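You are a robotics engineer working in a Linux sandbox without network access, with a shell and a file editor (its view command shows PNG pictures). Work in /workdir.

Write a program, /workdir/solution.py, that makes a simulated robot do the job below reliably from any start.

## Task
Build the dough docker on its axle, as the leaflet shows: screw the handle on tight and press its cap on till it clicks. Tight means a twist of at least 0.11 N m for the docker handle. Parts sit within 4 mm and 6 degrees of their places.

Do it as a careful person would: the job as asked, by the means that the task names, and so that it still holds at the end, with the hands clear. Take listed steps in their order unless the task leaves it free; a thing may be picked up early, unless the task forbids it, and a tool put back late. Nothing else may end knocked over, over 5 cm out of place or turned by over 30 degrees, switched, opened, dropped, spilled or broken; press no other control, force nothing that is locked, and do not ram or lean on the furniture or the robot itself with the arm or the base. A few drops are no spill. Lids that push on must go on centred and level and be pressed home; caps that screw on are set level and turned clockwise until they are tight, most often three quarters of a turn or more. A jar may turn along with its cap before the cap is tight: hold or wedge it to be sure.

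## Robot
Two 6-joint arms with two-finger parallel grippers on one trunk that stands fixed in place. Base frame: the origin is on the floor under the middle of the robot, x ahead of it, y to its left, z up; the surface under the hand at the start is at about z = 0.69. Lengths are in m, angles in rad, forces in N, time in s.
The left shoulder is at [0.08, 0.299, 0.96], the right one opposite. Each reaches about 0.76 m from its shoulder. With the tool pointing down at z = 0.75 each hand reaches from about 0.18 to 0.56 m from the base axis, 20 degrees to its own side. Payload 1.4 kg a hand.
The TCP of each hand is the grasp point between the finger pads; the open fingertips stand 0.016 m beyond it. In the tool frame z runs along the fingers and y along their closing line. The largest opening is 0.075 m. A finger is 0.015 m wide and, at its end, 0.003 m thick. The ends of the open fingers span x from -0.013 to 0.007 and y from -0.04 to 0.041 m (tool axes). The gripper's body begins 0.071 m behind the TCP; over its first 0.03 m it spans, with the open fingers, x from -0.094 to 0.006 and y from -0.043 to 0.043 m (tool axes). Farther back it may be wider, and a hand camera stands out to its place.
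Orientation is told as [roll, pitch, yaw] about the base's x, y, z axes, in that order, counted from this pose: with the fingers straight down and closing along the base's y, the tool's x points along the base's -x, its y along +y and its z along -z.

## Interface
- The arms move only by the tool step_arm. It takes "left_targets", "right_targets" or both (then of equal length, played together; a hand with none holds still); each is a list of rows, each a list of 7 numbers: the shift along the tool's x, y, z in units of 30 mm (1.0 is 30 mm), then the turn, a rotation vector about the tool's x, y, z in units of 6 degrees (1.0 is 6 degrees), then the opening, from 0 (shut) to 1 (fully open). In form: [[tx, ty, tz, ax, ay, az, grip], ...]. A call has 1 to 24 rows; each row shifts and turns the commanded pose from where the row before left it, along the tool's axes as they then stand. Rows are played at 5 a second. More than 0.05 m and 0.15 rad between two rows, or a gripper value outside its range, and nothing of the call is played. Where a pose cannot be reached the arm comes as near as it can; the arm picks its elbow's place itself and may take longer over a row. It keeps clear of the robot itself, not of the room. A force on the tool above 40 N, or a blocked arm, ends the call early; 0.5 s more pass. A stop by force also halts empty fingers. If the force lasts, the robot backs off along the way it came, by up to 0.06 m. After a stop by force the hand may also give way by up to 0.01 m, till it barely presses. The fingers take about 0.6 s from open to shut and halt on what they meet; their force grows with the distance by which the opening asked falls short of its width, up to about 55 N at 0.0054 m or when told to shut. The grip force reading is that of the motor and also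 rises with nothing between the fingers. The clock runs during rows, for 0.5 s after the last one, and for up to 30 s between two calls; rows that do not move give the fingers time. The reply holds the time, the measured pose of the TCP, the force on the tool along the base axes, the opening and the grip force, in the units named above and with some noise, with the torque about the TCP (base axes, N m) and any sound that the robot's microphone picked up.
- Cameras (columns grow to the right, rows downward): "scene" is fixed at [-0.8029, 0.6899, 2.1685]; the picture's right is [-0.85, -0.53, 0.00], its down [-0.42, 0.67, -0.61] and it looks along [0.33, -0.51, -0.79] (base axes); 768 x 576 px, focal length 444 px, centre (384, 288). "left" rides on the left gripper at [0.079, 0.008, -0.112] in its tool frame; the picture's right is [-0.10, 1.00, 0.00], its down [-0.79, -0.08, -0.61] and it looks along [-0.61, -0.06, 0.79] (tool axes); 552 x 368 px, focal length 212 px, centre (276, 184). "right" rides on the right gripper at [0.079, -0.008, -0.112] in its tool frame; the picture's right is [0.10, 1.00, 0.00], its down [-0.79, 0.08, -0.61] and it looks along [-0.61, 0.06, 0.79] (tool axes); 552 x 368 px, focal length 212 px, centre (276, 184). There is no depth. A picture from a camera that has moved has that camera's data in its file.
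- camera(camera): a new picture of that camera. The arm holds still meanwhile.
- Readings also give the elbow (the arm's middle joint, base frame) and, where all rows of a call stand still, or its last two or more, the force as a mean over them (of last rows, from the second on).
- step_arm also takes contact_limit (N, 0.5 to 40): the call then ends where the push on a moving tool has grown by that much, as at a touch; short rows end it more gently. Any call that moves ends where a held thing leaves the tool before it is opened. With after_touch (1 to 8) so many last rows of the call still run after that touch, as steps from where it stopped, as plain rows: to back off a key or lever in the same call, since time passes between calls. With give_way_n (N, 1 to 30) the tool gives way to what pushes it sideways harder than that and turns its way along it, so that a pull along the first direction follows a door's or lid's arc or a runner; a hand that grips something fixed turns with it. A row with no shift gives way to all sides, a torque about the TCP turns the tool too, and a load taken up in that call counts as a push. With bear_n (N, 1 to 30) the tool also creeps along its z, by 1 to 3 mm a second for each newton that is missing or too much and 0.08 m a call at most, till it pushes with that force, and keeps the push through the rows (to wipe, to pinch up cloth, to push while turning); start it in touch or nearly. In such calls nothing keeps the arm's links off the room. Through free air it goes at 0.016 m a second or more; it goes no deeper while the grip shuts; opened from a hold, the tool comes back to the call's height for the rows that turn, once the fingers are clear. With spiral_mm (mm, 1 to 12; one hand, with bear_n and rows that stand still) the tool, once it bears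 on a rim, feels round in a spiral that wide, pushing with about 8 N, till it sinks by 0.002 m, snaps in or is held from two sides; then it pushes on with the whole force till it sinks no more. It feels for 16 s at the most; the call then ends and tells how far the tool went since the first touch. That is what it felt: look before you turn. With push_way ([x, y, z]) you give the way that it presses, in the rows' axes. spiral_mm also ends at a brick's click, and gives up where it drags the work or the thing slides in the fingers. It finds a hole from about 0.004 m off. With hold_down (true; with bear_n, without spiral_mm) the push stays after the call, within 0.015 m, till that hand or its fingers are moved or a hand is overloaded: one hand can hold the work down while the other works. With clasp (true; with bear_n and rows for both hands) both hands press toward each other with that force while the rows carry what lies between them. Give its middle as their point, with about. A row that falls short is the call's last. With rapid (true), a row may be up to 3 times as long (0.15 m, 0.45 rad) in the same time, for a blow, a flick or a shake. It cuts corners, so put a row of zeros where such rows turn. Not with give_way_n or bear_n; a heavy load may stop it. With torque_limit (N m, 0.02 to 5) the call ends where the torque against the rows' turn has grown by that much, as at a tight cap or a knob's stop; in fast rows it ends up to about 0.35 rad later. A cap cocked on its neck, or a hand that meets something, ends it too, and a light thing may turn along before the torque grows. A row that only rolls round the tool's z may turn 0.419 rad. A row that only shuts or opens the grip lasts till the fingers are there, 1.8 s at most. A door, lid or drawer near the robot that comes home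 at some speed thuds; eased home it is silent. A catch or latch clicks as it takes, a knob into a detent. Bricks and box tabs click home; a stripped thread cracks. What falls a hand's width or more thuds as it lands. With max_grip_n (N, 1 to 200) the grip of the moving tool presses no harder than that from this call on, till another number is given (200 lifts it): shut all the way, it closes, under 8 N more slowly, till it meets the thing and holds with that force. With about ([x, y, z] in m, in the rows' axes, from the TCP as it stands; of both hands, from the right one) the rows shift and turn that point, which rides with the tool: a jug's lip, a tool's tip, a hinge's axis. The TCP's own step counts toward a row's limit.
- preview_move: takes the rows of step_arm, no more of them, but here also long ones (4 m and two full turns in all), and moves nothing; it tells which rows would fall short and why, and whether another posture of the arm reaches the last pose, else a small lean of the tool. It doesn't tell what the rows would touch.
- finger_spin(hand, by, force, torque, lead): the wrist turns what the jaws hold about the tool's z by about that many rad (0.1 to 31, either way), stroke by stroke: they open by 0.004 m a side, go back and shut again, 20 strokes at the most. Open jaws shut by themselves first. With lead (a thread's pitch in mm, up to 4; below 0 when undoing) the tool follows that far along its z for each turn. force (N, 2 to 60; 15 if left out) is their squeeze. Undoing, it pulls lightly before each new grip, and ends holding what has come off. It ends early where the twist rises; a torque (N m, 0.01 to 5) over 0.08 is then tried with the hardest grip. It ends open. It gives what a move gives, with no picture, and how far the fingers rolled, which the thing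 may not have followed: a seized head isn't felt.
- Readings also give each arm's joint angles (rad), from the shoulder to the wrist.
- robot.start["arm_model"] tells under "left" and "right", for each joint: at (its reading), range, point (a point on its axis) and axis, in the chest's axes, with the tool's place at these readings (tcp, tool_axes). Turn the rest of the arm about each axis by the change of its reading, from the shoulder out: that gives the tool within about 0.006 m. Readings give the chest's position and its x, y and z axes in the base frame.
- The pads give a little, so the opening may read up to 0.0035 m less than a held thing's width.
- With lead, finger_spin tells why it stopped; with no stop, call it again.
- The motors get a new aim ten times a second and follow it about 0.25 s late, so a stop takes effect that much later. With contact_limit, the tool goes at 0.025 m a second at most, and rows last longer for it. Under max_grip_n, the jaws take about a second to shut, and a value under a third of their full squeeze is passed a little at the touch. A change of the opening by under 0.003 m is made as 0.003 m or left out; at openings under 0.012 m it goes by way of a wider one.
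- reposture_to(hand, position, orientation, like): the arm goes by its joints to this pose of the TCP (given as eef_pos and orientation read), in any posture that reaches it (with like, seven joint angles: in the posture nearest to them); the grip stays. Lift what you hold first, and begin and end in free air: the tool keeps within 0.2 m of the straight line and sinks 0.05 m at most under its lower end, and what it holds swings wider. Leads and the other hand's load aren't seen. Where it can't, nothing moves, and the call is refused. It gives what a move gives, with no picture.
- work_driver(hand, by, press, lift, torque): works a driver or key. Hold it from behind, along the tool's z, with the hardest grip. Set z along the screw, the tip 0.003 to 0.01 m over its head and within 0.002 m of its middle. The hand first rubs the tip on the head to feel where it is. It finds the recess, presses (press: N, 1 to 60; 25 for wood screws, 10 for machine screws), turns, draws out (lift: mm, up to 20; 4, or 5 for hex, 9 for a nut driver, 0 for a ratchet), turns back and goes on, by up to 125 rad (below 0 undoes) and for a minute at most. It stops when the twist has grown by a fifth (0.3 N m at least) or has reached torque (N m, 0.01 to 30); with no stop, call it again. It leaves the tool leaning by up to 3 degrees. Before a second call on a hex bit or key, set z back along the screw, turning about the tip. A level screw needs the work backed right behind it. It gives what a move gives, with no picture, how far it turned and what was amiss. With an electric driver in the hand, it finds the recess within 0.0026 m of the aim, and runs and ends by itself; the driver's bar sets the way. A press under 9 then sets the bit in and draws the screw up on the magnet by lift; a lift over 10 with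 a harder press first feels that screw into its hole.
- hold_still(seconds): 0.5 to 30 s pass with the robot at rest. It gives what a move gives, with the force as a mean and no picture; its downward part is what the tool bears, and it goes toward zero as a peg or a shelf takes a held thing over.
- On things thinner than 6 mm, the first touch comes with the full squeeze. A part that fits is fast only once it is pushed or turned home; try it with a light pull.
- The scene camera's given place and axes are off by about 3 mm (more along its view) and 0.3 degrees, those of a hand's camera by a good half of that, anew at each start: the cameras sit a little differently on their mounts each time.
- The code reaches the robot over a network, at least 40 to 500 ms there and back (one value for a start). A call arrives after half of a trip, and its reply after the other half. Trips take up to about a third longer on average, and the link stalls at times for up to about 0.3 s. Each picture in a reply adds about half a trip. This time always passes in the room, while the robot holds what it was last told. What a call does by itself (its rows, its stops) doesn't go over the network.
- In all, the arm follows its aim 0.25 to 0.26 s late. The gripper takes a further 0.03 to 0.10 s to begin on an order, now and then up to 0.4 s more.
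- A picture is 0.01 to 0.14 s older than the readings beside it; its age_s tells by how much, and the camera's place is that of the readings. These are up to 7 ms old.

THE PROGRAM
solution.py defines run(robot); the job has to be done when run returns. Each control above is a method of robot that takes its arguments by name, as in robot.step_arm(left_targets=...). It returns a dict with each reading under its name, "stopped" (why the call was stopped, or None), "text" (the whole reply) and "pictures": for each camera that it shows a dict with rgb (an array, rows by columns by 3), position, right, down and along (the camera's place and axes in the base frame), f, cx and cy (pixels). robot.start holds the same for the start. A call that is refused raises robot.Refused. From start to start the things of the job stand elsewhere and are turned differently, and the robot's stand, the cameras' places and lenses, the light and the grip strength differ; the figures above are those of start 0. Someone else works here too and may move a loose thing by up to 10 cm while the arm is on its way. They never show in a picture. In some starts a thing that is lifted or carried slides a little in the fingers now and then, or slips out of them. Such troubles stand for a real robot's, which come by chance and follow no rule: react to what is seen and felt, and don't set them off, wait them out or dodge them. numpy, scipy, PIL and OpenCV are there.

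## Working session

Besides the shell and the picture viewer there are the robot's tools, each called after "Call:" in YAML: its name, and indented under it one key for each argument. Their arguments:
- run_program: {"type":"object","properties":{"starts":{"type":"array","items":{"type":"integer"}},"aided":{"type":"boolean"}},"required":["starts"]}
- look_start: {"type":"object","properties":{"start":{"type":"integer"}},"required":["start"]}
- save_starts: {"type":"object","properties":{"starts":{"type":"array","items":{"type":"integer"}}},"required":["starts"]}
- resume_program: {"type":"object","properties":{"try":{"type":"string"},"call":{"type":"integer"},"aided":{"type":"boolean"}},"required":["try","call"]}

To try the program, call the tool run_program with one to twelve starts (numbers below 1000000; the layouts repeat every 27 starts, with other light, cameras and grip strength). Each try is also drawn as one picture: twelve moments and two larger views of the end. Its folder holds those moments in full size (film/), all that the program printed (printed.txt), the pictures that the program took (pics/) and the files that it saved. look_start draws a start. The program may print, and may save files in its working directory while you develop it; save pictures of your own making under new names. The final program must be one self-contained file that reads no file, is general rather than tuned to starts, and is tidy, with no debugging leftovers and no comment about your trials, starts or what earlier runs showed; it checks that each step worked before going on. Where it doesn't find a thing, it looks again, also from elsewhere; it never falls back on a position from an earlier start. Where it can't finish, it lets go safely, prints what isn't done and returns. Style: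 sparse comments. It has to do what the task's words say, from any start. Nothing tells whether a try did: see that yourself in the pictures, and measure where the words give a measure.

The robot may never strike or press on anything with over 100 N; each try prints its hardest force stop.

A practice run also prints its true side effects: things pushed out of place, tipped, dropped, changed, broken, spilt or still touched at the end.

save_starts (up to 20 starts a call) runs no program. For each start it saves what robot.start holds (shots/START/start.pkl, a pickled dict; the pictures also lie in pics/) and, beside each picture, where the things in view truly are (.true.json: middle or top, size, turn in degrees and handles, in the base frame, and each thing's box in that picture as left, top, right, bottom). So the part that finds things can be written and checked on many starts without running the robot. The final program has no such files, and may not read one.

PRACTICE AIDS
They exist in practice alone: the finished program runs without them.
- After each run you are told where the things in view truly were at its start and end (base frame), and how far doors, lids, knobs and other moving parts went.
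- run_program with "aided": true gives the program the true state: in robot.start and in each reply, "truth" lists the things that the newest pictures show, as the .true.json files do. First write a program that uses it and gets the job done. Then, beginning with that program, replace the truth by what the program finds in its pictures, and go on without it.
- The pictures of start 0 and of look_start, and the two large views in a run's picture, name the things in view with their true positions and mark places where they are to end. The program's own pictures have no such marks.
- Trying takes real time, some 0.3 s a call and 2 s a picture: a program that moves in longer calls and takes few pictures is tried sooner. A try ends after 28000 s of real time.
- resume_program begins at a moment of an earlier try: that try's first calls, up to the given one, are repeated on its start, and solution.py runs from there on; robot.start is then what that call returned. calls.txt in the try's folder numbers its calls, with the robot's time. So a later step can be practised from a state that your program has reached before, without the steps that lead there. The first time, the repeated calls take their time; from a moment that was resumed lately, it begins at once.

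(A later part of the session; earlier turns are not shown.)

```bash
cd /workdir/dev; cat vis.py
```

```text
# Outer radius, bore radius and thickness of the flat parts.
SHAPES = {'wheel': (0.0171, 0.0054, 0.009), 'spacer': (0.0129, 0.0053, 0.008),
          'flange': (0.02, 0.0054, 0.009), 'cap': (0.0127, 0.0, 0.012)}
PIN_RADIUS, PIN_PITCH, BLUE = 0.028, np.pi / 6, -0.24


def reach_of(kind):
    return PIN_RADIUS if kind == 'wheel' else SHAPES[kind][0]


def warmth(rgb):
    return np.log((rgb[..., 0] + 8) / (rgb[..., 2] + 8))


def soft(inside, blur):
    """Share of each pixel that lies where the field is positive."""
    gy, gx = np.gradient(inside)
    return 0.5 + 0.5 * np.tanh(0.85 * inside / (np.hypot(gx, gy) + 1e-9) / blur)


def circle(radius, heights, count=16):
    return np.array([radius * heading(a) + z * UP for a in np.arange(count) * 2 * np.pi / count for z in heights])


def draw_part(kind, eye, rays, spin, blur):
    """Cover of a flat part's faces in a patch of pixels, seen from eye in the part's axes."""
    radius, bore, height = SHAPES[kind]
    slope = (rays[..., 0] + 1j * rays[..., 1]) / np.minimum(rays[..., 2], -0.05)
    mid = eye[0] + 1j * eye[1] - eye[2] * slope
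    high, low = mid + slope * height / 2, mid - slope * height / 2
    t = np.clip((high * np.conj(high - low)).real / (np.abs(high - low) ** 2 + 1e-12), 0, 1)
    top = soft(radius - np.abs(high), blur)
    side = np.maximum(soft(radius - np.abs(high + t * (low - high)), blur) - top, 0)
    faces = []
    if kind == 'wheel':
        back = np.exp(-1j * (np.round((np.angle(mid) - spin) / PIN_PITCH) * PIN_PITCH + spin))
        at, way = mid * back, slope * back
        off = np.abs(at.imag) / np.sqrt(1 + way.imag ** 2)
        out = PIN_RADIUS - at.real + way.real * way.imag * at.imag / (1 + way.imag ** 2)
        inside = np.minimum(0.001 + 0.12 * out - off, out) / np.abs(np.gradient(mid, axis=1))
        pins = (0.5 + 0.5 * np.tanh(0.85 * inside / blur)) * (1 - top) * (1 - side * soft(radius - np.abs(mid), blur))
        side = side * (1 - pins)
        faces.append(pins)
    if bore:
        hole = soft(bore - np.abs(high), blur)
        through = np.minimum(hole, soft(bore - np.abs(low), blur))
        top = top - hole
        faces += [through, hole - through]
    return [top, side] + faces


def smooth(image, weight, sigma):
    """Local mean of the image over the weighted pixels."""
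    total = np.dstack([image * weight[..., None], weight]).astype(np.float32)
    total = cv2.GaussianBlur(total, (0, 0), sigma) + 0.003 * np.float32(cv2.mean(total)[:total.shape[2]])
    return total[..., :-1] / (total[..., -1:] + 1e-9)


class Patch:
    """The unmasked pixels round some points, to be explained as coloured layers before a smooth background."""

    def __init__(self, picture, points):
        self.picture, size = picture, np.array(picture.free.shape[::-1])
        uv = picture.pixels(points)
        low = np.clip(np.floor(uv.min(0) - 3), 0, size - 3).astype(int)
        high = np.clip(np.ceil(uv.max(0) + 4), low + 3, size).astype(int)
        self.box = np.s_[low[1]:high[1], low[0]:high[0]]
        self.uv = np.dstack(np.mgrid[self.box][::-1])
        hull = np.zeros(self.uv.shape[:2], np.uint8)
        cv2.fillConvexPoly(hull, cv2.convexHull(np.round(np.clip(uv - low, -999, 999)).astype(np.int32)), 1)
        self.use = (cv2.dilate(hull, np.ones((5, 5), np.uint8)) > 0) & picture.free[self.box]
        self.size, self.image, self.rays = self.use.sum(), picture.rgb[self.box], picture.rays(self.uv)
        self.sigma = 1.5 + 0.015 * np.sqrt(self.size)

    def draw(self, kind, p, up, spin, blur):
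        return draw_part(kind, (self.picture.p - p) @ up, self.rays @ up, spin, blur)

    def explain(self, layers):
        self.ground = np.maximum(1 - sum(layers), 0)
        rest = self.image.copy()
        for cover in (layers[0], self.ground):
            rest -= cover[..., None] * smooth(self.image, np.square(cover * cover) * self.use, self.sigma)
        A, rest = np.stack([cover[self.use] for cover in layers], 1), rest[self.use]
        self.rest = rest - A @ np.linalg.solve(A.T @ A + 1e-2 * np.eye(A.shape[1]), A.T @ rest)
        return self.rest.ravel()

    def misfit(self):
        """The share of the patch's detail that the layers leave unexplained."""
        rest = np.zeros_like(self.image)
        rest[self.use] = self.rest
        left, detail = [(image - smooth(image, self.use, self.sigma))[self.use].std() for image in (rest, self.image)]
        return left / (detail + 1e-6)

    def colours(self, cover):
        return self.image[self.use & (cover >= 0.8 * cover[self.use].max())]

    def seek(self, layers, reach):
        """How well, and at which shift in pixels, the layers' edges agree best with the picture's."""
        rows, columns = self.box
        edges = np.pad(self.picture.edges, ((reach, reach), (reach, reach), (0, 0)))
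        window = edges[rows.start:rows.stop + 2 * reach, columns.start:columns.stop + 2 * reach]
        score = 0.0
        for cover in (sum(layers), layers[0]):
            cover = cover.astype(np.float32)
            pattern = cover - cv2.GaussianBlur(cover, (0, 0), 2.5)
            for channel in cv2.split(window):
                score = score + cv2.matchTemplate(channel, pattern, cv2.TM_CCORR) ** 2 / (np.square(pattern).sum() + 1)
        _, best, _, place = cv2.minMaxLoc(score)
        return best, np.array(place) - reach


def descend(residual, v, rounds=10):
    """Robust Gauss-Newton on parameters that are scaled to about a pixel each."""
    def cost(r):
        return np.sqrt(1 + (r / 10) ** 2).sum()

    v = np.array(v, float)
    r = residual(v)
    for _ in range(rounds):
        J = np.stack([(residual(v + 0.02 * e) - r) / 0.02 for e in np.eye(len(v))], 1)
        weighted = J.T / np.sqrt(1 + (r / 10) ** 2)
        step = -np.linalg.solve(weighted @ J + 1e-3 * np.eye(len(v)), weighted @ r)
        step *= min(1, 2 / (np.abs(step).max() + 1e-9))
        for stride in (2.0, 0.9, 0.3):
            tried = residual(v + stride * step)
            if cost(tried) < cost(r):
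                v, r = v + stride * step, tried
                break
        else:
            break
        if np.abs(step).max() < 0.03:
            break
    residual(v)
    return v


class Find:
    """A thing fitted to a picture near p: in its own plane, or also in distance and in tilt about a given axis."""

    def __init__(self, picture, kind, p, up=np.eye(3), reach=0.004, spin=None, depth=False, hinge=None):
        self.kind, self.p, self.up, self.spin, self.misfit = kind, p, up, spin or 0.0, 9.0
        bounds = circle(reach_of(kind) + 0.005, (-0.007, 0.007)) @ up.T
        patch = Patch(picture, p + bounds)
        if patch.size < 50:
            return
        distance = norm(p - picture.p)
        pixel = max(distance / picture.f, 0.0007)
        spins = [self.spin] if spin is not None or kind != 'wheel' else np.arange(6) * PIN_PITCH / 6
        tries = [(*patch.seek(patch.draw(kind, p, up, s, 0.9), int(reach / pixel) + 2), s) for s in spins]
        _, shift, spin = max(tries, key=lambda result: result[0])
        ray = picture.rays(picture.pixels(p) + shift)
        p = picture.p + ray * (distance / norm(ray) if depth else (p - picture.p) @ up[:, 2] / (ray @ up[:, 2]))
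        patch = Patch(picture, p + bounds)
        if patch.size < 50:
            return
        ways = np.array([up[:, 0], up[:, 1], 3 * (p - picture.p) / distance]) * pixel

        def residual(v):
            shape = np.r_[v[2:], 0, 0]
            self.p, self.spin = p + shape[:3] @ ways, spin + 0.05 * v[1]
            self.up = up if hinge is None else rot(0.04 * shape[3] * hinge) @ up
            self.layers = patch.draw(kind, self.p, self.up, self.spin, 0.9 * np.exp(0.3 * v[0]))
            return np.r_[patch.explain(self.layers), 10 * v[0], 3 * shape[3]]

        descend(residual, np.zeros(4 + depth + (hinge is not None)))
        self.misfit, self.uv = patch.misfit(), picture.pixels(self.p)
        self.colour, self.side = [np.median(patch.colours(cover), 0) for cover in self.layers[:2]]
        ground = patch.colours(patch.ground)
        self.ground = np.median(ground[warmth(ground) >= np.median(warmth(ground))], 0)

    def plausible(self, limit=0.78, expected=False):
        if self.misfit > limit or warmth(self.ground) - warmth(self.colour) < 0.12:
            return False
        if self.kind == 'spacer':
            return min(warmth(self.colour), warmth(self.side)) < BLUE
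        top, side = self.colour.sum() / self.ground.sum(), self.side.sum() / self.ground.sum()
        dark = top < 0.6 or sum([top < 0.9, side < 0.6, expected]) >= 2
        return -0.3 < warmth(self.colour) < 0.45 and (dark if self.kind == 'cap' else top > 0.6)


def from_above(picture, z, cell=0.002):
    """The picture redrawn on a level plane: colours, validity and the place of each cell."""
    steps = np.arange(-0.48, 0.48, cell, dtype=np.float32)
    places = np.stack(np.meshgrid(picture.p[0] + steps, picture.p[1] + steps, [z]), -1)[:, :, 0]
    uv = picture.pixels(places).astype(np.float32)
    valid = cv2.remap(picture.free.astype(np.float32), uv, None, cv2.INTER_NEAREST) > 0
    valid &= norm(places - picture.p) < min(0.55, 3.2 * (picture.p[2] - z))
    x, y, width, height = cv2.boundingRect(valid.astype(np.uint8))
    box = np.s_[y:y + max(height, 2), x:x + max(width, 2)]
    return cv2.remap(picture.rgb, uv[box], None, cv2.INTER_LINEAR), valid[box], places[box]


def candidates(picture):
    """Places on the board where a ring of one colour stands out from the wood round it."""
    cell = 0.002
    rgb, valid, places = from_above(picture, BOARD + 0.008, cell)
    fields = (np.dstack([warmth(rgb), np.log(rgb.mean(2) + 8), np.ones(valid.shape)]) * valid[..., None]).astype(np.float32)
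    distance = np.hypot(*np.mgrid[-18:19, -18:19]) * cell

    def mean(inner, outer):
        kernel = ((distance >= inner) & (distance <= outer)).astype(np.float32)
        total = cv2.filter2D(fields, -1, kernel / kernel.sum(), borderType=cv2.BORDER_CONSTANT)
        return total[..., 0] / (total[..., 2] + 1e-3), total[..., 1] / (total[..., 2] + 1e-3), total[..., 2]

    found = []
    for kinds, ring, beyond in ((['spacer'], (0.005, 0.012), (0.016, 0.022)), (['cap'], (0, 0.012), (0.016, 0.022)),
                                (['wheel', 'flange'], (0.007, 0.018), (0.028, 0.036))):
        warm, light, share = mean(*ring)
        around, lit, shown = mean(*beyond)
        if kinds == ['spacer']:
            score = (around - warm - 0.4) * (warm < -0.15)
        elif kinds == ['cap']:
            score = (lit - light - 0.3) * (warm > -0.3) * (around - warm > 0.1)
        else:
            score = (around - warm + 0.5 * (light - lit) - 0.12) * (np.abs(warm) < 0.45) * (lit - light < 0.4)
        score = (score * (share > 0.8) * (shown > 0.55) * (around > 0.12)).astype(np.float32)
        for v, u in np.argwhere((score > 0.05) & (score == cv2.dilate(score, np.ones((19, 19), np.uint8)))):
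            if all(norm(places[v, u] - other) > 0.02 for _, other in found):
                found.append((kinds, places[v, u]))
    return found


def pierced(picture, top):
    """Whether a bore shows at this place, which tells a part from the rim of the board."""
    near = top + np.array([[x, y, 0] for x in np.arange(-3, 4) for y in np.arange(-3, 4)]) * 0.002
    uv = picture.pixels(near[:, None] + np.vstack([np.zeros(3), circle(0.011, [0], 8)])).astype(np.float32)
    light = np.log(cv2.remap(picture.rgb[..., 2], uv, None, cv2.INTER_LINEAR, borderMode=cv2.BORDER_REPLICATE) + 8)
    return (np.sort(light[:, 1:], 1)[:, 1] - light[:, 0]).max() > 0.12


def find_parts(picture, most=40, near=None):
    near = picture.p if near is None else near
    finds = []
    likely = [(kinds, top) for kinds, top in candidates(picture) if len(kinds) == 1 or pierced(picture, top)]
    for kinds, top in sorted(likely, key=lambda c: norm(c[1] - near))[:most]:
        tries = [Find(picture, k, np.r_[top[:2], BOARD + SHAPES[k][2] / 2]) for k in kinds]
        best = min(tries, key=lambda f: f.misfit)
        if best.plausible() and all(norm(best.p - f.p) > 0.015 for f in finds):
            finds.append(best)
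    return finds
```

```bash
cd /workdir/dev; sed -n 1,420p job.py
```

```text
STACK = ['flange'] + ['wheel', 'spacer'] * 6 + ['wheel', 'flange']
# Opening that the fingers read round each thing, and where it lies between them.
WIDTHS = {'wheel': 0.0328, 'flange': 0.0385, 'spacer': 0.0248, 'cap': 0.0245, 'handle': 0.0253}
PINCH, CLASP = np.array([0.0005, 0, 0.0135]), np.array([-0.004, 0, 0.0])
PERIODS = {'wheel': PIN_PITCH, 'handle': np.pi / 2, 'mounted': np.pi / 2}
# The worst fit of an outline that counts; the tip's would slide down the rod.
MISFITS = {'handle': 0.5, 'mounted': 0.5, 'wheel': 0.5, 'tip': 0.32}
SEATED, CROWN = TIP - 0.007, SHOULDER + 0.07
FINGERTIPS, TWIST = np.array([0.003, 0, 0.017]), 0.18
# How far off the axis a thing rests on its rim.
RIMS = {'flange': 0.011, 'handle': 0.0075, 'cap': 0.0045}
LIFT = 0.055 * UP
ROOMY, SNUG, TIGHT, BARELY = 0.016, 0.011, 0.007, 0.003


def half(kind):
    return 0.035 if kind == 'handle' else SHAPES[kind][2] / 2


def radius_of(kind):
    return 0.018 if kind == 'handle' else reach_of(kind)


def opening(kind):
    return {'wheel': 0.0405, 'cap': 0.047, 'handle': 0.052}.get(kind) or WIDTHS[kind] + 0.013


def grip_point(kind, on_side=False):
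    return CLASP if kind == 'handle' and not on_side else PINCH


def snap(kind, yaw, spin):
    """The nearest yaw at which the fingers meet a wheel between its pins, or the handle on its flats."""
    if kind not in PERIODS:
        return yaw
    return yaw + wrap(spin + (kind == 'wheel') * PIN_PITCH / 2 - yaw, PERIODS[kind])


def hook(mark, way):
    """Where the shut fingertips go, from a thing's middle, to move it this way: behind it, or at its bore's back edge."""
    way, normal = way / norm(way), mark.up[:, 2]
    if mark.on_side:
        return -0.022 * way + 0.45 * radius_of(mark.kind) * UP
    if mark.kind == 'cap':
        return -0.026 * way - 0.001 * UP
    return half(mark.kind) * normal - (0.002 if normal[2] > 0.99 else 0.004) * (way - normal * (way @ normal))


class Held:
    """A thing in the fingers: its middle and axes in the tool's frame, with its x along the hand's heading."""

    def __init__(self, kind, p, axes):
        self.kind, self.p, self.axes, self.first, self.upturned = kind, p, axes, None, False

    def balls(self):
        ends = (-0.02, 0.02) if self.kind == 'handle' else (0.0,)
        return np.array([[*(self.p + z * self.axes[:, 2]), radius_of(self.kind)] for z in ends])

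    def hull(self):
        return self.p + circle(radius_of(self.kind) + 0.003, (-half(self.kind) - 0.002, half(self.kind) + 0.002)) @ self.axes.T

    def lean(self):
        return np.arctan2(-self.axes[0, 2], -self.axes[2, 2])

    def safe_lean(self):
        return np.clip(self.lean(), *((-0.8, 0.85) if self.kind == 'handle' else (-0.65, 0.72)))

    def carry(self, p, yaw):
        """The tool pose that holds the thing level at p, as far as the hand can lean."""
        R = rot([0, 0, yaw]) @ self.axes.T @ rot([0, self.lean() - self.safe_lean(), 0])
        return p - R @ self.p, R


class Eyes:
    """Finds the things and keeps the map of them up to date."""

    # Each view: bearing, reach and height of the hand, then its turn and lean.
    SURVEY = [(-0.85, 0.3, 1.0, -0.2, 0.2), (-0.8, 0.4, 1.0, 0.5, 0.45), (-0.4, 0.33, 0.99, -0.6, 0.35),
              (-0.45, 0.36, 0.99, 0.4, 0.4), (-0.3, 0.25, 0.98, -0.3, 0.05), (0.1, 0.36, 0.99, 0.4, 0.4), (0.35, 0.27, 1.0, 0, 0.15)]

    def __init__(self, arms, room):
        self.arms, self.room, self.map = arms, room, Map(arms)
        self.tip, self.top, self.last = None, COLLAR, None

    def axis(self, z):
        return np.r_[self.tip.p[:2], z]

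    def tumbled(self, kind):
        return any(kind in arm.upset for arm in self.arms)

    def solid(self, picture, mark, turning=False):
        shown = picture.shows(mark.p) and norm(mark.p - picture.p) < 0.5
        for reach in (0.008, 0.025)[:shown * (1 if mark.hits else 2)]:
            find = Outline(picture, mark.kind, mark.p, mark.up, reach, mark.spin, turning)
            self.note('   solid', mark.kind, find.misfit, find.uv - picture.pixels(mark.p))  #D
            if find.misfit < MISFITS.get(mark.kind, 0.42):
                return [find]
        return []

    def look(self, arm, target=None, most=6):
        """Take a picture, fit the map to it and return what it shows of each mark."""
        picture = arm.shoot()
        finds, block = [], self.room.block
        if arm.held:
            self.inspect(arm, picture)
            picture.hide(picture.tcp + arm.held.hull() @ picture.tool.T)
        if self.tip:
            finds += self.solid(picture, self.tip, self.tip is target)
            if self.tip.kind == 'mounted':
                picture.hide(self.axis(0) + circle(0.02, (SHOULDER, CROWN + 0.012)))
            if self.top > COLLAR:
                picture.hide(self.axis(0) + circle(PIN_RADIUS + 0.003, (COLLAR - 0.002, self.top + 0.002)))
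            finds += self.solid(picture, block)
            picture.hide(self.axis(0) + circle(0.008, (BLOCK, TIP + 0.002)))
            picture.hide(block.p + square(0.039, 0.001, (0.001, -0.043)) @ rot([0, 0, block.spin]).T)
        for mark in self.map.marks:
            if mark.here and (mark.kind == 'handle' or mark.on_side):
                finds += self.solid(picture, mark, mark is target)
                if mark.kind in SHAPES:
                    picture.hide(mark.p + circle(radius_of(mark.kind), (-0.015, 0.015)))
        parts, aimed = find_parts(picture, most, target.p if target else None), None
        if target and target.kind in SHAPES and not target.on_side:
            find = Find(picture, target.kind, target.p, target.up, reach=0.009)
            rivals = [f for f in parts if norm(f.p - find.p) < 0.02]
            self.note('   target', find.misfit, find.misfit < 5 and (find.plausible(0.88), find.uv - picture.pixels(target.p)))  #D
            exact = find.misfit < 0.62 and norm(find.p - target.p) < 0.002
            if exact or find.plausible(0.88 if rivals else 1.0, expected=not rivals):
                parts, aimed = [find] + [f for f in parts if f not in rivals], find
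        finds += [f for f in parts if self.tip or f.misfit < 0.64]
        pairs, shown = self.map.match(picture, finds), {}
        for i, find in enumerate(finds):
            if i not in pairs and find is aimed and find.misfit < 0.7:
                shown[target], target.spin = find, find.spin
                self.note('   unmatched target')  #D
            elif i not in pairs and find in parts and find.misfit < 0.64 and not self.stray(find):
                pairs[i] = self.map.add(find.kind, find.p)
                self.note('   new', find.kind, find.p, find.misfit)  #D
        for i, mark in pairs.items():
            shown[mark] = finds[i]
            self.map.record(picture, mark, finds[i])
        before = arm.pose()  #D
        self.map.keep(picture)
        if self.tip and norm(arm.pose()[0] - before[0]) > 0.004: self.note('JUMP', (arm.pose()[0] - before[0]) * 1e3, turn_of(arm.pose()[1] @ before[1].T), [m.kind for m, _, _ in picture.seen], picture.error)  #D
        for old in self.map.pictures[:-3] if self.tip else ():
            old.forget()
        self.note('look', arm.side, len(finds), len(pairs), picture.error.std() if pairs else '')  #D
        return shown

    def stray(self, find):
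        """Whether a find is more likely a dark patch beyond the board."""
        return bool(self.tip) and self.room.inland(find.p) < (0.015 if find.kind == 'cap' else -0.005)

    def inspect(self, arm, picture):
        """Measure how the thing lies in the fingers now."""
        held, p, R = arm.held, picture.tcp, picture.tool
        if held.upturned or held.kind == 'cap' and norm(p + R @ held.p - self.axis(CROWN)) < 0.025:
            return
        if held.kind == 'handle':
            start, axes = held.first or (held.p, held.axes)
            for reach in (0.02, 0.035):
                find = Outline(picture, 'handle', p + R @ start, R @ axes, reach, hinge=R[:, 1])
                if find.misfit < 0.48:
                    break
        else:
            find = Find(picture, held.kind, p + R @ held.p, R @ held.axes, spin=PIN_PITCH / 2)
        self.note('   held', find.misfit, ((find.p - p) @ R - held.p) @ held.axes * 1e3, turn_of(held.axes.T @ R.T @ find.up)[1], find.spin, 'w', arm.width, self.truth(find.p))  #D
        if find.misfit > 0.93 or held.kind != 'handle' and abs((find.p - p) @ R[:, 1]) > 0.0045:
            return
        held.p, held.axes = (find.p - p) @ R, R.T @ find.up
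        if held.kind == 'wheel':
            held.axes = held.axes @ rot([0, 0, wrap(find.spin - PIN_PITCH / 2, PIN_PITCH)])
        held.first = held.first or (held.p, held.axes)
        if held.kind in STACK and find.misfit < 0.85:
            # A held part lies midway between the fingers, which tells where they are before the camera.
            held.p[1] /= 2
            arm.middle += held.p[1]
            self.note('   middle', arm.side, arm.middle * 1e3)  #D
            picture.place()

    def stacked(self, arm, kind):
        """Whether this part now lies on top of the stack."""
        picture, top = arm.shoot(), self.top + 2 * half(kind)
        if 'spacer' in (kind, self.last):
            face, side = circle(0.009, [0], 24), circle(0.0125, [-0.003], 24)
            centre, rings = (self.axis(top), [face, side]) if kind == 'spacer' else (self.axis(self.top), [face])
            blue = max(np.mean(picture.warmth_at(centre + r[r @ (picture.p - self.axis(top)) > 0]) < BLUE) for r in rings)
            self.note('stacked', kind, blue, self.truth(self.axis(top - half(kind))))  #D
            return (blue > 0.4) == (kind == 'spacer')
        picture.hide(self.axis(0) + circle(0.0055, (top, TIP)))
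        find = Find(picture, kind, self.axis(top - half(kind)), reach=0.003)
        self.note('stacked', kind, find.misfit, (find.p - self.tip.p)[:2] * 1e3, self.truth(self.axis(top - half(kind))))  #D
        return find.misfit < (0.88 if self.last == 'wheel' else 0.78) and norm((find.p - self.tip.p)[:2]) < 0.005

    def mounted(self, arm, bottom):
        """Whether the handle stands on the axle; from now on it marks the axis."""
        old = self.tip
        self.tip = self.map.add('mounted', self.axis(bottom + 0.035), (0.003, 0.003, 0.001))
        old.here = False
        if self.tip in self.look(arm, self.tip):
            self.room.posts['axle'] = (self.tip.p, 0.018, CROWN + 0.005)
            return True
        self.tip.here, self.tip, old.here = False, old, True
        return False

    def survey(self):
        first = len(self.map.pictures)
        skew = np.random.default_rng(first).uniform(-0.25, 0.25) if first else 0.0
        for arm in self.arms:
            self.room.travel(arm, np.r_[arm.q[0], Room.TUCKED, 1.57, 0])
            self.room.park(arm)
        for arm, side in zip(self.arms, (1, -1)):
            for way, out, z, turn, lean in self.SURVEY:
                q = arm.solve(np.r_[(arm.base + out * heading(side * way + skew))[:2], z], tool(side * (way + turn), lean))
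                if q is not None:
                    self.room.travel(arm, q)
                    self.look(arm, most=40)
            self.room.park(arm)
        self.map.adjust(2)
        pictures = self.map.pictures[first:]
        block = self.locate(pictures, 'block', *scan(pictures, 'rod', BLOCK, circle(0.03, [0], 6)))
        if not block:
            raise Trouble('the axle was not found')
        self.room.block, self.tip = block, self.map.add('tip', np.r_[block.p[:2], TIP])
        self.tip.over = block
        self.map.adjust()
        self.room.posts['axle'] = (self.tip.p, 0.012, TIP)
        for mark in filter(self.stray, self.map.marks):
            mark.here = False
        self.find_handle(pictures)

    def locate(self, pictures, kind, p, score, up=np.eye(3), spin=0.0):
        """A new mark for a solid, if the pictures agree on it."""
        finds = [(picture, Outline(picture, kind, p, up, 0.008, spin, True))
                 for picture in pictures if score > 0.05 and picture.shows(p) and norm(p - picture.p) < 0.55]
        self.note('locate', kind, p, score, [(round(float(f.misfit), 2), *map(float, (f.p - p)[:2].round(3))) for _, f in finds])  #D
        finds = [(picture, f) for picture, f in finds if f.misfit < (0.5 if kind == 'handle' and up is not ON_SIDE else 0.43)]
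        if len(finds) < 2:
            return None
        mark = self.map.add(kind, p)
        for picture, find in finds:
            self.map.record(picture, mark, find)
        mark.up, mark.spin = up, spin + np.angle(sum(np.exp(4j * (f.spin - spin)) for _, f in finds)) / 4
        self.map.adjust(3)
        return mark

    def taken(self):
        return [(m.p, 0.06 if m.kind == 'block' else 0.022) for m in self.map.marks if m.here]

    def find_handle(self, pictures):
        best = scan(pictures, 'handle', BOARD + 0.035, np.outer([-0.025, 0, 0.02], UP), self.taken())
        mark = self.locate(pictures, 'handle', *best)
        if mark:
            self.room.posts['handle'] = (mark.p, 0.018, BOARD + 0.07)

    def find_on_side(self, pictures, kind):
        """Mark a part that stands on its rim, or the handle where it lies; its metal foot tells which way round."""
        high, tries = WIDTHS[kind] / 2, []
        for spin in np.arange(12 if kind == 'handle' else 6) * np.pi / 6:
            plain = 0.9 * high * UP - 0.033 * heading(spin) * (kind == 'handle')
            axes = rot([0, 0, spin]) @ ON_SIDE
            p, score = scan(pictures, kind, BOARD + high, circle(0.05, [-high], 12), self.taken(), axes, plain)
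            tries.append((p, score * (self.room.inland(p) > 0), ON_SIDE, spin))
        mark = self.locate(pictures, kind, *max(tries, key=lambda t: t[1]))
        if mark: self.note('   on side', kind, mark.p, np.degrees(mark.spin), self.truth(mark.p))  #D
        if mark and kind == 'handle':
            self.room.posts['handle'] = (mark.p, 0.037, BOARD + 2 * high)

    def hollow(self, p):
        """Whether the last picture shows the recess of a cap that lies at p."""
        picture = self.map.pictures[-1]
        inner, outer = [np.median(picture.colour_at(p + circle(radius, [half('cap')]))) + 3 for radius in (0.003, 0.0102)]
        self.note('   hollow', inner, outer, self.truth(p))  #D
        return inner < 0.77 * outer

    def find_tipped(self, picture):
        """Mark a wheel that hangs over the board's rim, if the picture shows one."""
        block, best = self.room.block, (0.64, None)
        for k in range(4):
            out, along = heading(block.spin + k * np.pi / 2), heading(block.spin + (k + 1) * np.pi / 2)
            (depth, length), up = np.roll(BOARD_HALF, k), rot(0.43 * along)
            for p in np.r_[block.p[:2], BOARD + 0.001] + (depth + 0.01) * out + np.outer(np.arange(-length, length, 0.024), along):
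                distance = norm(picture.p - p)
                facing = (picture.p - p) @ up[:, 2] > 0.1 * distance
                if picture.shows(p) and distance < 0.36 and facing and self.room.fixed(p[None]) > 0.025:
                    find = Find(picture, 'wheel', p, up, reach=0.013)
                    if find.plausible(0.82) and abs(find.p[2] - p[2]) < 0.008 and all(
                            norm(m.p - find.p) > 0.03 for m in self.map.marks if m.here):
                        cost = find.misfit - 0.3 * np.log(find.colour.sum() / find.ground.sum())
                        best = min(best, (cost, find), key=lambda b: b[0])
        if best[1]:
            self.note('   tipped', best[0], best[1].p, self.truth(best[1].p))  #D
            p = np.r_[best[1].p[:2], np.clip(best[1].p[2] + 0.001, BOARD - 0.005, BOARD + 0.003)]
            self.map.add('wheel', p, (0.006, 0.006, 0.002)).up = best[1].up

    def view(self, arm, p, turn=0.0):
        """Look at a place from near by, if this arm can."""
        for distance, lean, aside in itertools.product((0.25, 0.35), (0.15, 0.3, 0.45, 0.6), (turn, turn + 0.5, turn - 0.5)):
            yaw = bearing(arm, p) + aside
            R = tool(yaw, lean)
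            q = arm.solve(p - distance * tool(yaw, lean + 0.3)[:, 2] - R @ arm.eye, R)
            if arm.ease(q) > ROOMY and q[0] < 1.1 and self.room.clearance(arm, q, but=['arm']) > 0.025:
                self.room.park(self.arms[arm is self.arms[0]])
                self.room.travel(arm, q)
                self.look(arm, most=40)
                return True
        return False

    def search(self, kind, count, near, thorough=False):
        """Look round, beginning near this place, until the map holds so many of a kind; False if it never does."""
        block, first = self.room.block, len(self.map.pictures)
        places = [np.r_[block.p[:2], BOARD] + rot([0, 0, block.spin]) @ [x, y, 0]
                  for x in (-0.1, 0.13) for y in (-0.35, -0.14, 0.14, 0.35)]
        places = [np.r_[near[:2], BOARD]] + sorted(places, key=lambda p: norm(p - near))
        for p, turn in [*itertools.product(places, (0.4, -0.4)), *itertools.product(places, (1.1, -1.1) * thorough)]:
            if len(self.map.of(kind)) >= count:
                break
            self.note('search', kind, p)  #D
            if not any(self.view(arm, p, turn) for arm in sorted(self.arms, key=lambda a: norm(p - a.base))):
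                continue
            pictures = self.map.pictures[first:][-3:]
            if kind == 'handle':
                self.find_handle(pictures)
            if kind == 'wheel' and len(self.map.of(kind)) < count:
                self.find_tipped(pictures[-1])
            elif len(self.map.of(kind)) < count and (thorough or self.tumbled(kind)):
                self.find_on_side(pictures, kind)
        return len(self.map.of(kind)) >= count

    def forget(self, mark):
        mark.here = False
        self.room.posts.pop(mark.kind, None)


class Job:
    """The steps of the leaflet. The left hand builds; either hand brings things within its reach."""

    def __init__(self, robot):
        self.left, self.right = self.arms = [Arm(robot, 'left'), Arm(robot, 'right')]
        self.room = Room(self.arms)
        self.eyes = Eyes(self.arms, self.room)
        self.map, self.staged, self.lost = self.eyes.map, None, []
        self.misses, self.shortfall, self.turned, self.clicks = [], 0.07, 0.0, 0
        self.todo = [f'thread a {kind}' for kind in STACK] + ['set the handle on', 'tighten it', 'press the cap on']
        self.due = Counter(['handle', 'cap'] + STACK)
        self.note = self.eyes.note = robot.note  #D
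        self.eyes.truth = self.truth = robot.truth_near  #D

    def trace(self, arm, what):  #D
        self.note(what, ' '.join(arm.trace)); arm.trace = []  #D
  #D
    def leeway(self, arm, mark, R, tips=None):
        """How much room the open hand has round a thing, or the shut hand with its tips so far from it, and straight up."""
        kind, shut = mark.kind, tips is not None
        p, width = (mark.p + tips - R @ FINGERTIPS, 0.001) if shut else (mark.p - R @ grip_point(kind, mark.on_side), opening(kind))
        low = arm.solve(p, R)
        high = None if low is None else arm.solve(p + LIFT, R, low)
        if high is None:
            return -1.0
        but = ['arm', 'handle'] if kind == 'handle' else ['arm']
        (gap, heights), (upper, _) = [self.room.gaps(arm, q, width, but) for q in (low, high)]
        balls = hand_balls(width)
        gap, centres = np.minimum(gap, upper), p + balls[:, :3] @ R.T
        for other in self.map.marks:
            if other.here and other is not mark and other.kind in SHAPES:
                apart = outside(norm(centres[:, :2] - other.p[:2]) - reach_of(other.kind), centres[:, 2] - BOARD - 0.012)
                gap[:len(balls)] = np.minimum(gap[:len(balls)], apart - balls[:, 3] + 0.004)
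        gap[:6] += 0.008
        top = mark.p + half(kind) * UP
        sight = self.room.fixed(top + np.outer(np.linspace(0.3, 1, 14) ** 2, p + R @ arm.eye + 0.02 * shut * UP - top), ['handle'])
        sweep = arm.sweep(low)
        gap = min(gap.min(), heights[6:len(balls)].min() + 0.008, sight.min() + 0.007, arm.ease(low), arm.ease(high),
                  max(0.027 - 0.012 * abs(sweep[1]), 0.012), 0.022)
        if kind == 'wheel' and not shut:
            gap = min(gap, max(0.0645 - 0.05 * norm(sweep[:2]), 0.008))
        misses = sum(a is arm and norm(at - mark.p) < 0.02 and norm(turn_of(axes.T @ R)) < 0.3 for a, at, axes in self.misses)
        return gap * 0.7 ** misses if gap > 0 else gap

    def stance(self, arm, mark, lean):
        """The most room for taking a thing at this lean, and the yaw that gives it."""
        best, ahead = (-1.0, None), bearing(arm, mark.p)
        if norm((mark.p - arm.base)[:2]) < 0.55 + 0.15 * lean:
            yaws = [round(snap(mark.kind, ahead + 0.16 * k, mark.spin), 4) for k in sorted(range(-12, 13), key=abs)]
            for yaw in dict.fromkeys(yaws):
                if not mark.on_side or np.cos(yaw - mark.spin) * np.sign(lean) < -0.9:
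                    best = max(best, (self.leeway(arm, mark, tool(yaw, lean)), yaw), key=lambda b: b[0])
                if best[0] > 0.02:
                    break
        return best

    def grips(self, mark):
        """The arms and leans with which a thing may be taken, the handiest first; a steep lean lets the hand turn it up."""
        left, right, lean = self.left, self.right, self.lean_for(mark.kind)
        if mark.upturned or mark.on_side and mark.kind == 'handle':
            return [(arm, lean) for lean in ((0.7,) if mark.upturned else (0.7, -0.65, 0.6, -0.55)) for arm in self.arms]
        options = [(left, lean), (left, lean + 0.1), (right, 0.35), (left, 0.3), (right, 0.5), (left, 0.6), (right, 0.25),
                   (right, 0.6), (left, 0.7), (right, 0.7)]
        if mark.kind != 'wheel':
            options += [(arm, back) for back in (0.15, 0.0, -0.25, -0.45, -0.6) for arm in self.arms]
        return options if mark.up[2, 2] > 0.99 else []

    def plan(self, mark):
        """The room there is for taking a thing, and with which arm, yaw and lean."""
        best = (-1.0,)
        for arm, lean in self.grips(mark):
            gap, yaw = self.stance(arm, mark, lean)
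            best = max(best, (gap, arm, yaw, lean), key=lambda b: b[0])
            if gap > ROOMY:
                break
        self.note('plan', mark.kind, mark.p, best[0], best[1:] and (best[1].side, *map(float, best[2:])))  #D
        return best

    def over_axle(self, held):
        """A yaw at which the left hand can do its work on the axle with this grip, or None."""
        arm, eyes = self.left, self.eyes
        if not 0.2 < held.lean() < 0.72:
            return None
        ahead = bearing(arm, eyes.tip.p)
        if held.kind == 'handle':
```

```bash
cd /workdir/dev; sed -n 420,740p job.py
```

```text
        if held.kind == 'handle':
            yaws = ahead + np.pi / 4 + np.array([0, -0.15, 0.15, -0.3])
            turns, heights = (0.15, -0.8, -1.75), (TIP + 0.06, TIP + 0.02)
        else:
            yaws = [snap('wheel', ahead - 0.25, self.room.block.spin) + k * PIN_PITCH for k in (0, 1, -1)]
            turns, heights = (0,), (TIP + 0.1, TIP + 0.05) if held.kind == 'cap' else (TIP + 0.035, TIP - 0.065)
        for yaw in yaws:
            postures = (arm.solve(*held.carry(eyes.axis(z), yaw + turn)) for z in heights for turn in turns)
            if all(arm.ease(q) > 0.012 and self.room.gaps(arm, q, 0.06, ['arm', 'axle', 'stack'])[0].min() > 0.012
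                   for q in postures):
                return yaw
        return None

    def lean_for(self, kind):
        for lean in (0.38, 0.45, 0.52, 0.59):
            if self.over_axle(Held(kind, grip_point(kind), tool(0, lean - self.shortfall).T)) is not None:
                return lean
        return 0.65

    def miss(self, mark):
        self.eyes.forget(mark)
        self.lost.append((mark.kind, mark.p))
        raise Trouble(f'the {mark.kind} is not where it was')

    def sight(self, arm, mark, touch=None):
        """Where the thing lies as seen from the hand; a touch counts unless a finger may have met the thing instead."""
        find = self.eyes.look(arm, mark).get(mark)
        if not find:
            self.miss(mark)
        excess = 0.0
        if touch and abs(self.offset(arm, mark.p)[1]) < 0.005:
            self.note('touch', touch.excess()[0] * 1e3)  #D
            excess = self.map.feel(touch)
        return self.map.pictures[-1].hit(find.uv, mark.p[2] + excess)

    def offset(self, arm, p):
        """How far the fingers are ahead of a place, to its left and above it."""
        return (arm.place_of(PINCH) - p) @ rot([0, 0, arm.yaw()])

    def land(self, arm, p, floor, above, within, steep=True):
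        """Set the fingertips down on what stands this high at a place."""
        tip = arm.fingertip()
        free = arm.lower(PINCH, np.r_[p[:2], floor + (arm.place_of(PINCH) - arm.place_of(tip))[2]], above, within, steep)
        self.trace(arm, 'land')  #D
        self.note('landed', self.offset(arm, p) * 1e3, 'tip %.1f' % (1e3 * (arm.place_of(tip)[2] - floor)), arm.force, self.truth(p))  #D
        return None if free else Touch(arm, tip, floor)

    def straddle(self, arm, mark, p):
        """Set the open fingers on the board either side of a thing: the touch tells the height, a look the place."""
        touch = self.land(arm, p, BOARD, 0.012, 0.002)
        for slack in () if mark.on_side else (0.002, 0.0035, 0.005):
            p = self.sight(arm, mark, touch)
            (ahead, aside, _), high = self.offset(arm, p), arm.place_of(arm.fingertip())[2] - BOARD
            self.note('seen', self.offset(arm, p) * 1e3, high * 1e3)  #D
            if abs(ahead) < slack and abs(aside) < 0.003 and high < 0.0016:
                break
            touch = self.land(arm, p, BOARD, 0.005 if abs(aside) < 0.004 else 0.012, 0.001)
        return p

    def wedge(self, arm, mark, p):
        """Feel for a wheel's top, then set the fingertips between its pins, which show where to aim from then on."""
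        touch, floor = self.land(arm, p, BOARD + 0.009, 0.008, 0.002), BOARD + 0.0042
        arm.centre(PINCH, arm.place_of(PINCH), 0.0045, 1)
        arm.jaws(opening('wheel'))
        p, shift = self.sight(arm, mark, touch), 0.0
        for retry in (0.0015, -0.001, 0.003, 0.0):
            aim = p + rot([0, 0, arm.yaw()]) @ [arm.bite + shift, -0.003 * arm.sweep(arm.q)[1], 0]
            self.land(arm, aim, floor, 0.008, 0.001, steep=False)
            p = self.sight(arm, mark)
            (ahead, aside, _), high = self.offset(arm, p), arm.place_of(arm.fingertip())[2] - floor
            self.note('seen', self.offset(arm, p) * 1e3, high * 1e3, 'aim', (arm.bite + shift) * 1e3)  #D
            if abs(ahead - 0.0015) < 0.004 and abs(aside) < 0.003 and high < 0.0008:
                arm.bite += 0.4 * (ahead - 0.0013 - arm.bite)
                break
            if high < 0.0028:
                shift = retry
        return p

    def flank(self, arm, mark, _):
        """Bring the open fingers round the handle."""
        R = arm.pose()[1]
        arm.glide(self.sight(arm, mark) - R @ CLASP, R, step=0.005)
        p = self.sight(arm, mark)
        arm.centre(CLASP, p)
        return p

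    def approach(self, mark, arm, R, p, width):
        """Bring the hand over p for a try at a thing; planning shuns that pose from now on, unless the try works."""
        self.misses.append((arm, mark.p.copy(), R))
        mark.failures += 1
        self.room.park(self.arms[arm is self.left])
        arm.grip = width / OPENING
        self.room.travel(arm, arm.solve(p + LIFT, R))

    def pick(self, mark, arm, yaw, lean):
        kind, R, point = mark.kind, tool(yaw, lean), grip_point(mark.kind, mark.on_side)
        self.approach(mark, arm, R, mark.p - R @ point, 0.018 if kind == 'wheel' else opening(kind))
        p = self.sight(arm, mark)
        if kind == 'cap' and self.eyes.tumbled(kind) and not mark.upturned and self.eyes.hollow(p):
            mark.upturned = True
            raise Trouble('the cap lies upside down')
        R = tool(snap(kind, yaw, mark.spin), lean)
        arm.move(p - R @ point + 0.022 * UP, R, step=0.006)
        p = (self.flank if point is CLASP else self.wedge if kind == 'wheel' else self.straddle)(arm, mark, p)
        if point is PINCH and arm.place_of(arm.fingertip())[2] > BOARD + 0.007:
            raise Trouble(f'the fingers do not get down beside the {kind}')
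        arm.jaws(0, max_grip_n=35)
        self.note('shut', arm.width, (arm.place_of(point) - p) * 1e3, arm.force)  #D
        if arm.width < 0.3 * WIDTHS[kind]:
            self.miss(mark)
        if abs(arm.width - WIDTHS[kind]) > 0.002:
            raise Trouble(f'the {kind} was not gripped well')
        self.eyes.forget(mark)
        self.misses.pop()
        at, R = arm.pose()
        tip = -np.sign(lean) * np.pi / 2 * (mark.on_side or mark.upturned)
        arm.held = Held(kind, (p - at) @ R * [1, 0, 1], R.T @ rot([0, 0, arm.yaw()]) @ rot([0, tip, 0]))
        arm.held.upturned = mark.upturned
        self.rise(arm)
        self.eyes.look(arm)

    def rise(self, arm, lift=LIFT):
        """Take the hand straight up, or else up and back toward its shoulder."""
        p, R = arm.pose()
        goals = [p + lift - back * heading(bearing(arm, p)) for back in (0, 0.004, 0.01, 0.02)]
        arm.move(next((goal for goal in goals if arm.line(goal, R)), goals[0]), R)

    def spare(self, kind, places):
        """How far a thing's edge would be from the block, the other things and the board's rim at these places."""
        x, y, _ = self.room.local(places).T
        gaps = [outside(np.abs(x) - 0.038, np.abs(y) - 0.038), self.room.inland(places)]
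        gaps += [norm((places - m.p)[:, :2]) - radius_of(m.kind) for m in self.map.marks if m.here and m.kind in WIDTHS]
        return np.min(gaps, 0) - radius_of(kind)

    def havens(self, mark):
        """Short straight ways to places where a hand can take a thing well, or to which it may be pushed over."""
        kind, lean, found = mark.kind, self.lean_for(mark.kind), []
        if mark.on_side:
            ways = np.outer([0.04] if mark is self.staged else [0.04, -0.04], heading(mark.spin))
            spare = self.spare(kind, mark.p + ways)
            return ways[spare >= min(spare.max(), 0.015)]
        for distance in (0.04, 0.06, 0.09, 0.12, 0.15, 0.18):
            for angle in np.arange(12) * np.pi / 6:
                way = np.r_[mark.p[:2], BOARD + half(kind)] + np.outer(np.linspace(0, distance, 12), heading(angle))
                spare, spot = self.spare(kind, way), Mark(kind, way[-1], (0.01, 0.01, 2e-4))
                spot.spin = mark.spin
                if spare[-1] > 0.015 and spare.min() > min(spare[0], 0.005) - 0.001 and any(
                        self.stance(arm, spot, lean)[0] > 0.02 for arm, lean in ((self.left, lean), (self.right, 0.35))):
                    found.append(spot.p - mark.p)
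            if len(found) > 3:
                break
        return found

    def slide_plan(self, mark):
        """The room there is for sliding a thing to a better place, and with which arm and tool axes, and where to."""
        poses, mark.here = [], False
        leans, rolls = (-0.65, -0.35, 0, 0.2, 0.45, 0.7), (0, 0.3, -0.3, 0.6, -0.6)
        for arm, turn, lean, roll in itertools.product(self.arms, np.arange(-8, 9) * 0.3, leans, rolls):
            R = tool(bearing(arm, mark.p) + turn, lean, roll)
            # Level fingertips have no corner to catch in a bore.
            if (lean or roll) and norm((mark.p - arm.base)[:2]) < 0.7:
                cost = 0.001 * abs(turn) + 0.004 * abs(roll) + 0.004 * abs(lean - 0.4)
                poses.append((self.leeway(arm, mark, R, half(mark.kind) * UP), cost, arm, R))
        plans = [(-1.0, -1.0)]
        for way in self.havens(mark):
            for _, cost, arm, R in sorted(poses, key=lambda pose: pose[1] - pose[0])[:25]:
                gap = min(self.leeway(arm, mark, R, hook(mark, way) + share * way) for share in (0, 0.5, 1))
                plans.append((gap - cost - 0.05 * norm(way) + 0.003 * R[:, 0] @ way / norm(way), gap, arm, R, way))
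        mark.here = True
        return max(plans, key=lambda plan: plan[0])[1:]

    def dip(self, arm, mark, p, tips):
        """Set the shut fingertips into a part's bore, or else on its top right behind that."""
        for _ in range(3):
            arm.lower(FINGERTIPS, p + tips, 0.008, 0.0015)
            self.trace(arm, 'hook')  #D
            self.note('hooked', (arm.place_of(FINGERTIPS) - p - tips) * 1e3, arm.force, self.truth(p))  #D
            find = (arm.place_of(FINGERTIPS) - p - tips) @ mark.up[:, 2] > -0.0025 and self.eyes.look(arm, mark).get(mark)
            if not find:
                break
            at, picture = arm.place_of(FINGERTIPS) - tips, self.map.pictures[-1]
            ray = picture.rays(find.uv)
            p = picture.p + ray * ((at - picture.p) @ mark.up[:, 2]) / (ray @ mark.up[:, 2])
            self.note('hooked seen', (at - p) * 1e3)  #D
            if norm(at - p) < 0.0028:
                break

    def slide(self, mark, arm, R, way):
        """Draw a thing along with the shut fingertips in its bore; push the cap before them, and what stands on its rim over."""
        tips = hook(mark, way)
        self.approach(mark, arm, R, mark.p + tips - R @ FINGERTIPS, 0.0)
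        arm.move(self.sight(arm, mark) + tips - R @ FINGERTIPS + 0.022 * UP, R, step=0.006)
        p = self.sight(arm, mark)
        if mark.kind == 'cap' or mark.on_side:
            arm.glide(p + tips - R @ FINGERTIPS, R, step=0.004)
            self.note('hooked', (arm.place_of(FINGERTIPS) - p - tips) * 1e3, arm.force, self.truth(p))  #D
            arm.shoot()  #D
            arm.glide(p + tips * [0.7, 0.7, 1] + way - R @ FINGERTIPS, R, step=0.004)
        else:
            self.dip(arm, mark, p, tips)
            at, R = arm.pose()
            arm.glide(at + way, R, step=0.004, pressing=True, bear_n=2, push_way=[float(x) for x in -R[2]])
            arm.restart()
            arm.upset.add(mark.kind)
        self.eyes.forget(mark)
        self.lost.append((mark.kind, p + way))
        self.note('drawn', (arm.place_of(FINGERTIPS) - p - way - tips) * 1e3, arm.force)  #D
        arm.shoot()  #D
        self.rise(arm)
        self.eyes.look(arm)
        self.note('slid', self.truth(p + way))  #D

    def free_spot(self, arm):
        """A mark on the board where this hand can set its load down and the left can take it well; and the yaw for that."""
        held, block = arm.held, self.room.block
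        grid = np.mgrid[-0.15:0.151:0.02, -0.38:0.381:0.02, 0:1].reshape(3, -1).T @ rot([0, 0, block.spin]).T
        spots = grid + np.r_[block.p[:2], BOARD + half(held.kind)]
        for mark in self.map.marks:
            if mark.here and mark is not self.eyes.tip:
                keep = 0.08 if mark is block else radius_of(mark.kind) + 0.022
                spots = spots[norm((spots - mark.p)[:, :2]) > radius_of(held.kind) + keep]
        reaches = ((arm, 0.42 + 0.25 * min(held.lean(), 0), 1.1), (self.left, 0.42, 1.0))
        cost = 0.3 * norm(spots - arm.pose()[0]) + sum(w * np.abs(norm((spots - a.base)[:, :2]) - r) for a, r, w in reaches)
        cost += np.maximum(0.08 - self.room.inland(spots), 0)
        if self.staged:
            cost -= norm(spots - self.staged.p) < 0.012
        best, lean = (TIGHT, None), self.lean_for(held.kind)
        for p in spots[np.argsort(cost)][:120]:
            mark = Mark(held.kind, p, (0.004, 0.004, 2e-4))
            mark.spin = snap(held.kind, 0, 0) + bearing(self.left, p)
            gap, yaw = self.stance(arm, mark, held.safe_lean())
            if gap > best[0]:
                best = max(best, (min(gap, self.stance(self.left, mark, lean)[0]), (mark, yaw)), key=lambda b: b[0])
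            if best[0] > 0.02:
                break
        if not best[1]:
            raise Trouble('no free place to set a thing down')
        self.note('put', best[1][0].p, best[1][1], best[0])  #D
        return best[1]

    def put(self, arm):
        held = arm.held
        mark, yaw = self.free_spot(arm)
        self.room.park(self.arms[arm is self.left])
        self.room.travel(arm, arm.solve(*held.carry(mark.p + LIFT, yaw)))
        self.eyes.look(arm)
        arm.glide(*held.carry(mark.p + 0.01 * UP, yaw), step=0.006)
        arm.sink(held.p, mark.p[2] - 0.01)
        arm.follow([arm.q], rest=1, pressing=True)
        self.trace(arm, 'set')  #D
        if held.upturned:
            mark.p[2], mark.up, mark.spin = BOARD + radius_of(held.kind), ON_SIDE, yaw
        self.staged = self.map.add(held.kind, np.r_[arm.place_of(held.p)[:2], mark.p[2]], mark.spread)
        self.staged.up, self.staged.spin = mark.up, mark.spin
        arm.release(opening(held.kind))
        self.rise(arm)
        if held.kind == 'handle':
            self.room.posts['handle'] = (self.staged.p, 0.018, BOARD + 0.07)
        self.sight(arm, self.staged)

    def recount(self):
        """Look for what has gone missing."""
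        while self.lost:
            kind, place = self.lost.pop()
            self.eyes.search(kind, self.due[kind], place)

    def surest(self):
        """Of each kind the marks that were seen most, as many as are still due."""
        return [m for kind, count in self.due.items() for m in sorted(self.map.of(kind), key=lambda m: -m.hits)[:count]]

    def choose(self, marks):
        """The best of these things to take, with its plan; None where one had to be slid to a better place first."""
        sure, tip = self.surest(), self.eyes.tip
        marks = sorted(marks, key=lambda m: (m.failures, m is not self.staged, m not in sure, m.hits < 3, norm(m.p - tip.p)))
        best = (-1.0,)
        for mark in marks:
            gap, *plan = self.plan(mark)
            best = max(best, (gap, mark, *plan), key=lambda b: b[0])
            if gap > ROOMY:
                break
        for mark in marks:
            if best[0] < SNUG and mark.kind in SHAPES:
                gap, *plan = self.slide_plan(mark)
                self.note('slide plan', mark.p, gap, plan and (plan[0].side, plan[1][:, 2], plan[2]))  #D
                if gap > max(best[0], BARELY):
                    self.slide(mark, *plan)
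                    return None
        if best[0] < BARELY:
            raise Trouble(f'a {marks[0].kind} cannot be reached')
        return best[1:]

    def clear_block(self):
        """While the axle is bare, move away what could not be taken well beside a full one."""
        tip, posts = self.eyes.tip, self.room.posts
        for _ in range(5):
            self.recount()
            posts['stack'] = (tip.p, PIN_RADIUS, CROWN)
            cramped = [m for m in self.surest() if norm((m.p - tip.p)[:2]) < 0.1 and self.plan(m)[0] < SNUG]
            del posts['stack']
            if not cramped:
                break
            plan = self.choose(cramped)
            if plan:
                self.pick(*plan)
                self.put(plan[1])

    def fetch(self, kind):
        """Get a thing of this kind into the left hand; returns the yaw for the work on the axle."""
        for _ in range(5):
            self.recount()
            if not self.eyes.search(kind, 1, self.eyes.tip.p, thorough=True):
                raise Trouble(f'no {kind} was found')
            plan = self.choose(self.map.of(kind))
            if not plan:
                continue
            _, arm, _, lean = plan
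            self.pick(*plan)
            yaw = self.over_axle(arm.held) if arm is self.left else None
            if yaw is not None:
                return yaw
            if arm is self.left and arm.held.lean() < lean == self.lean_for(kind):
```

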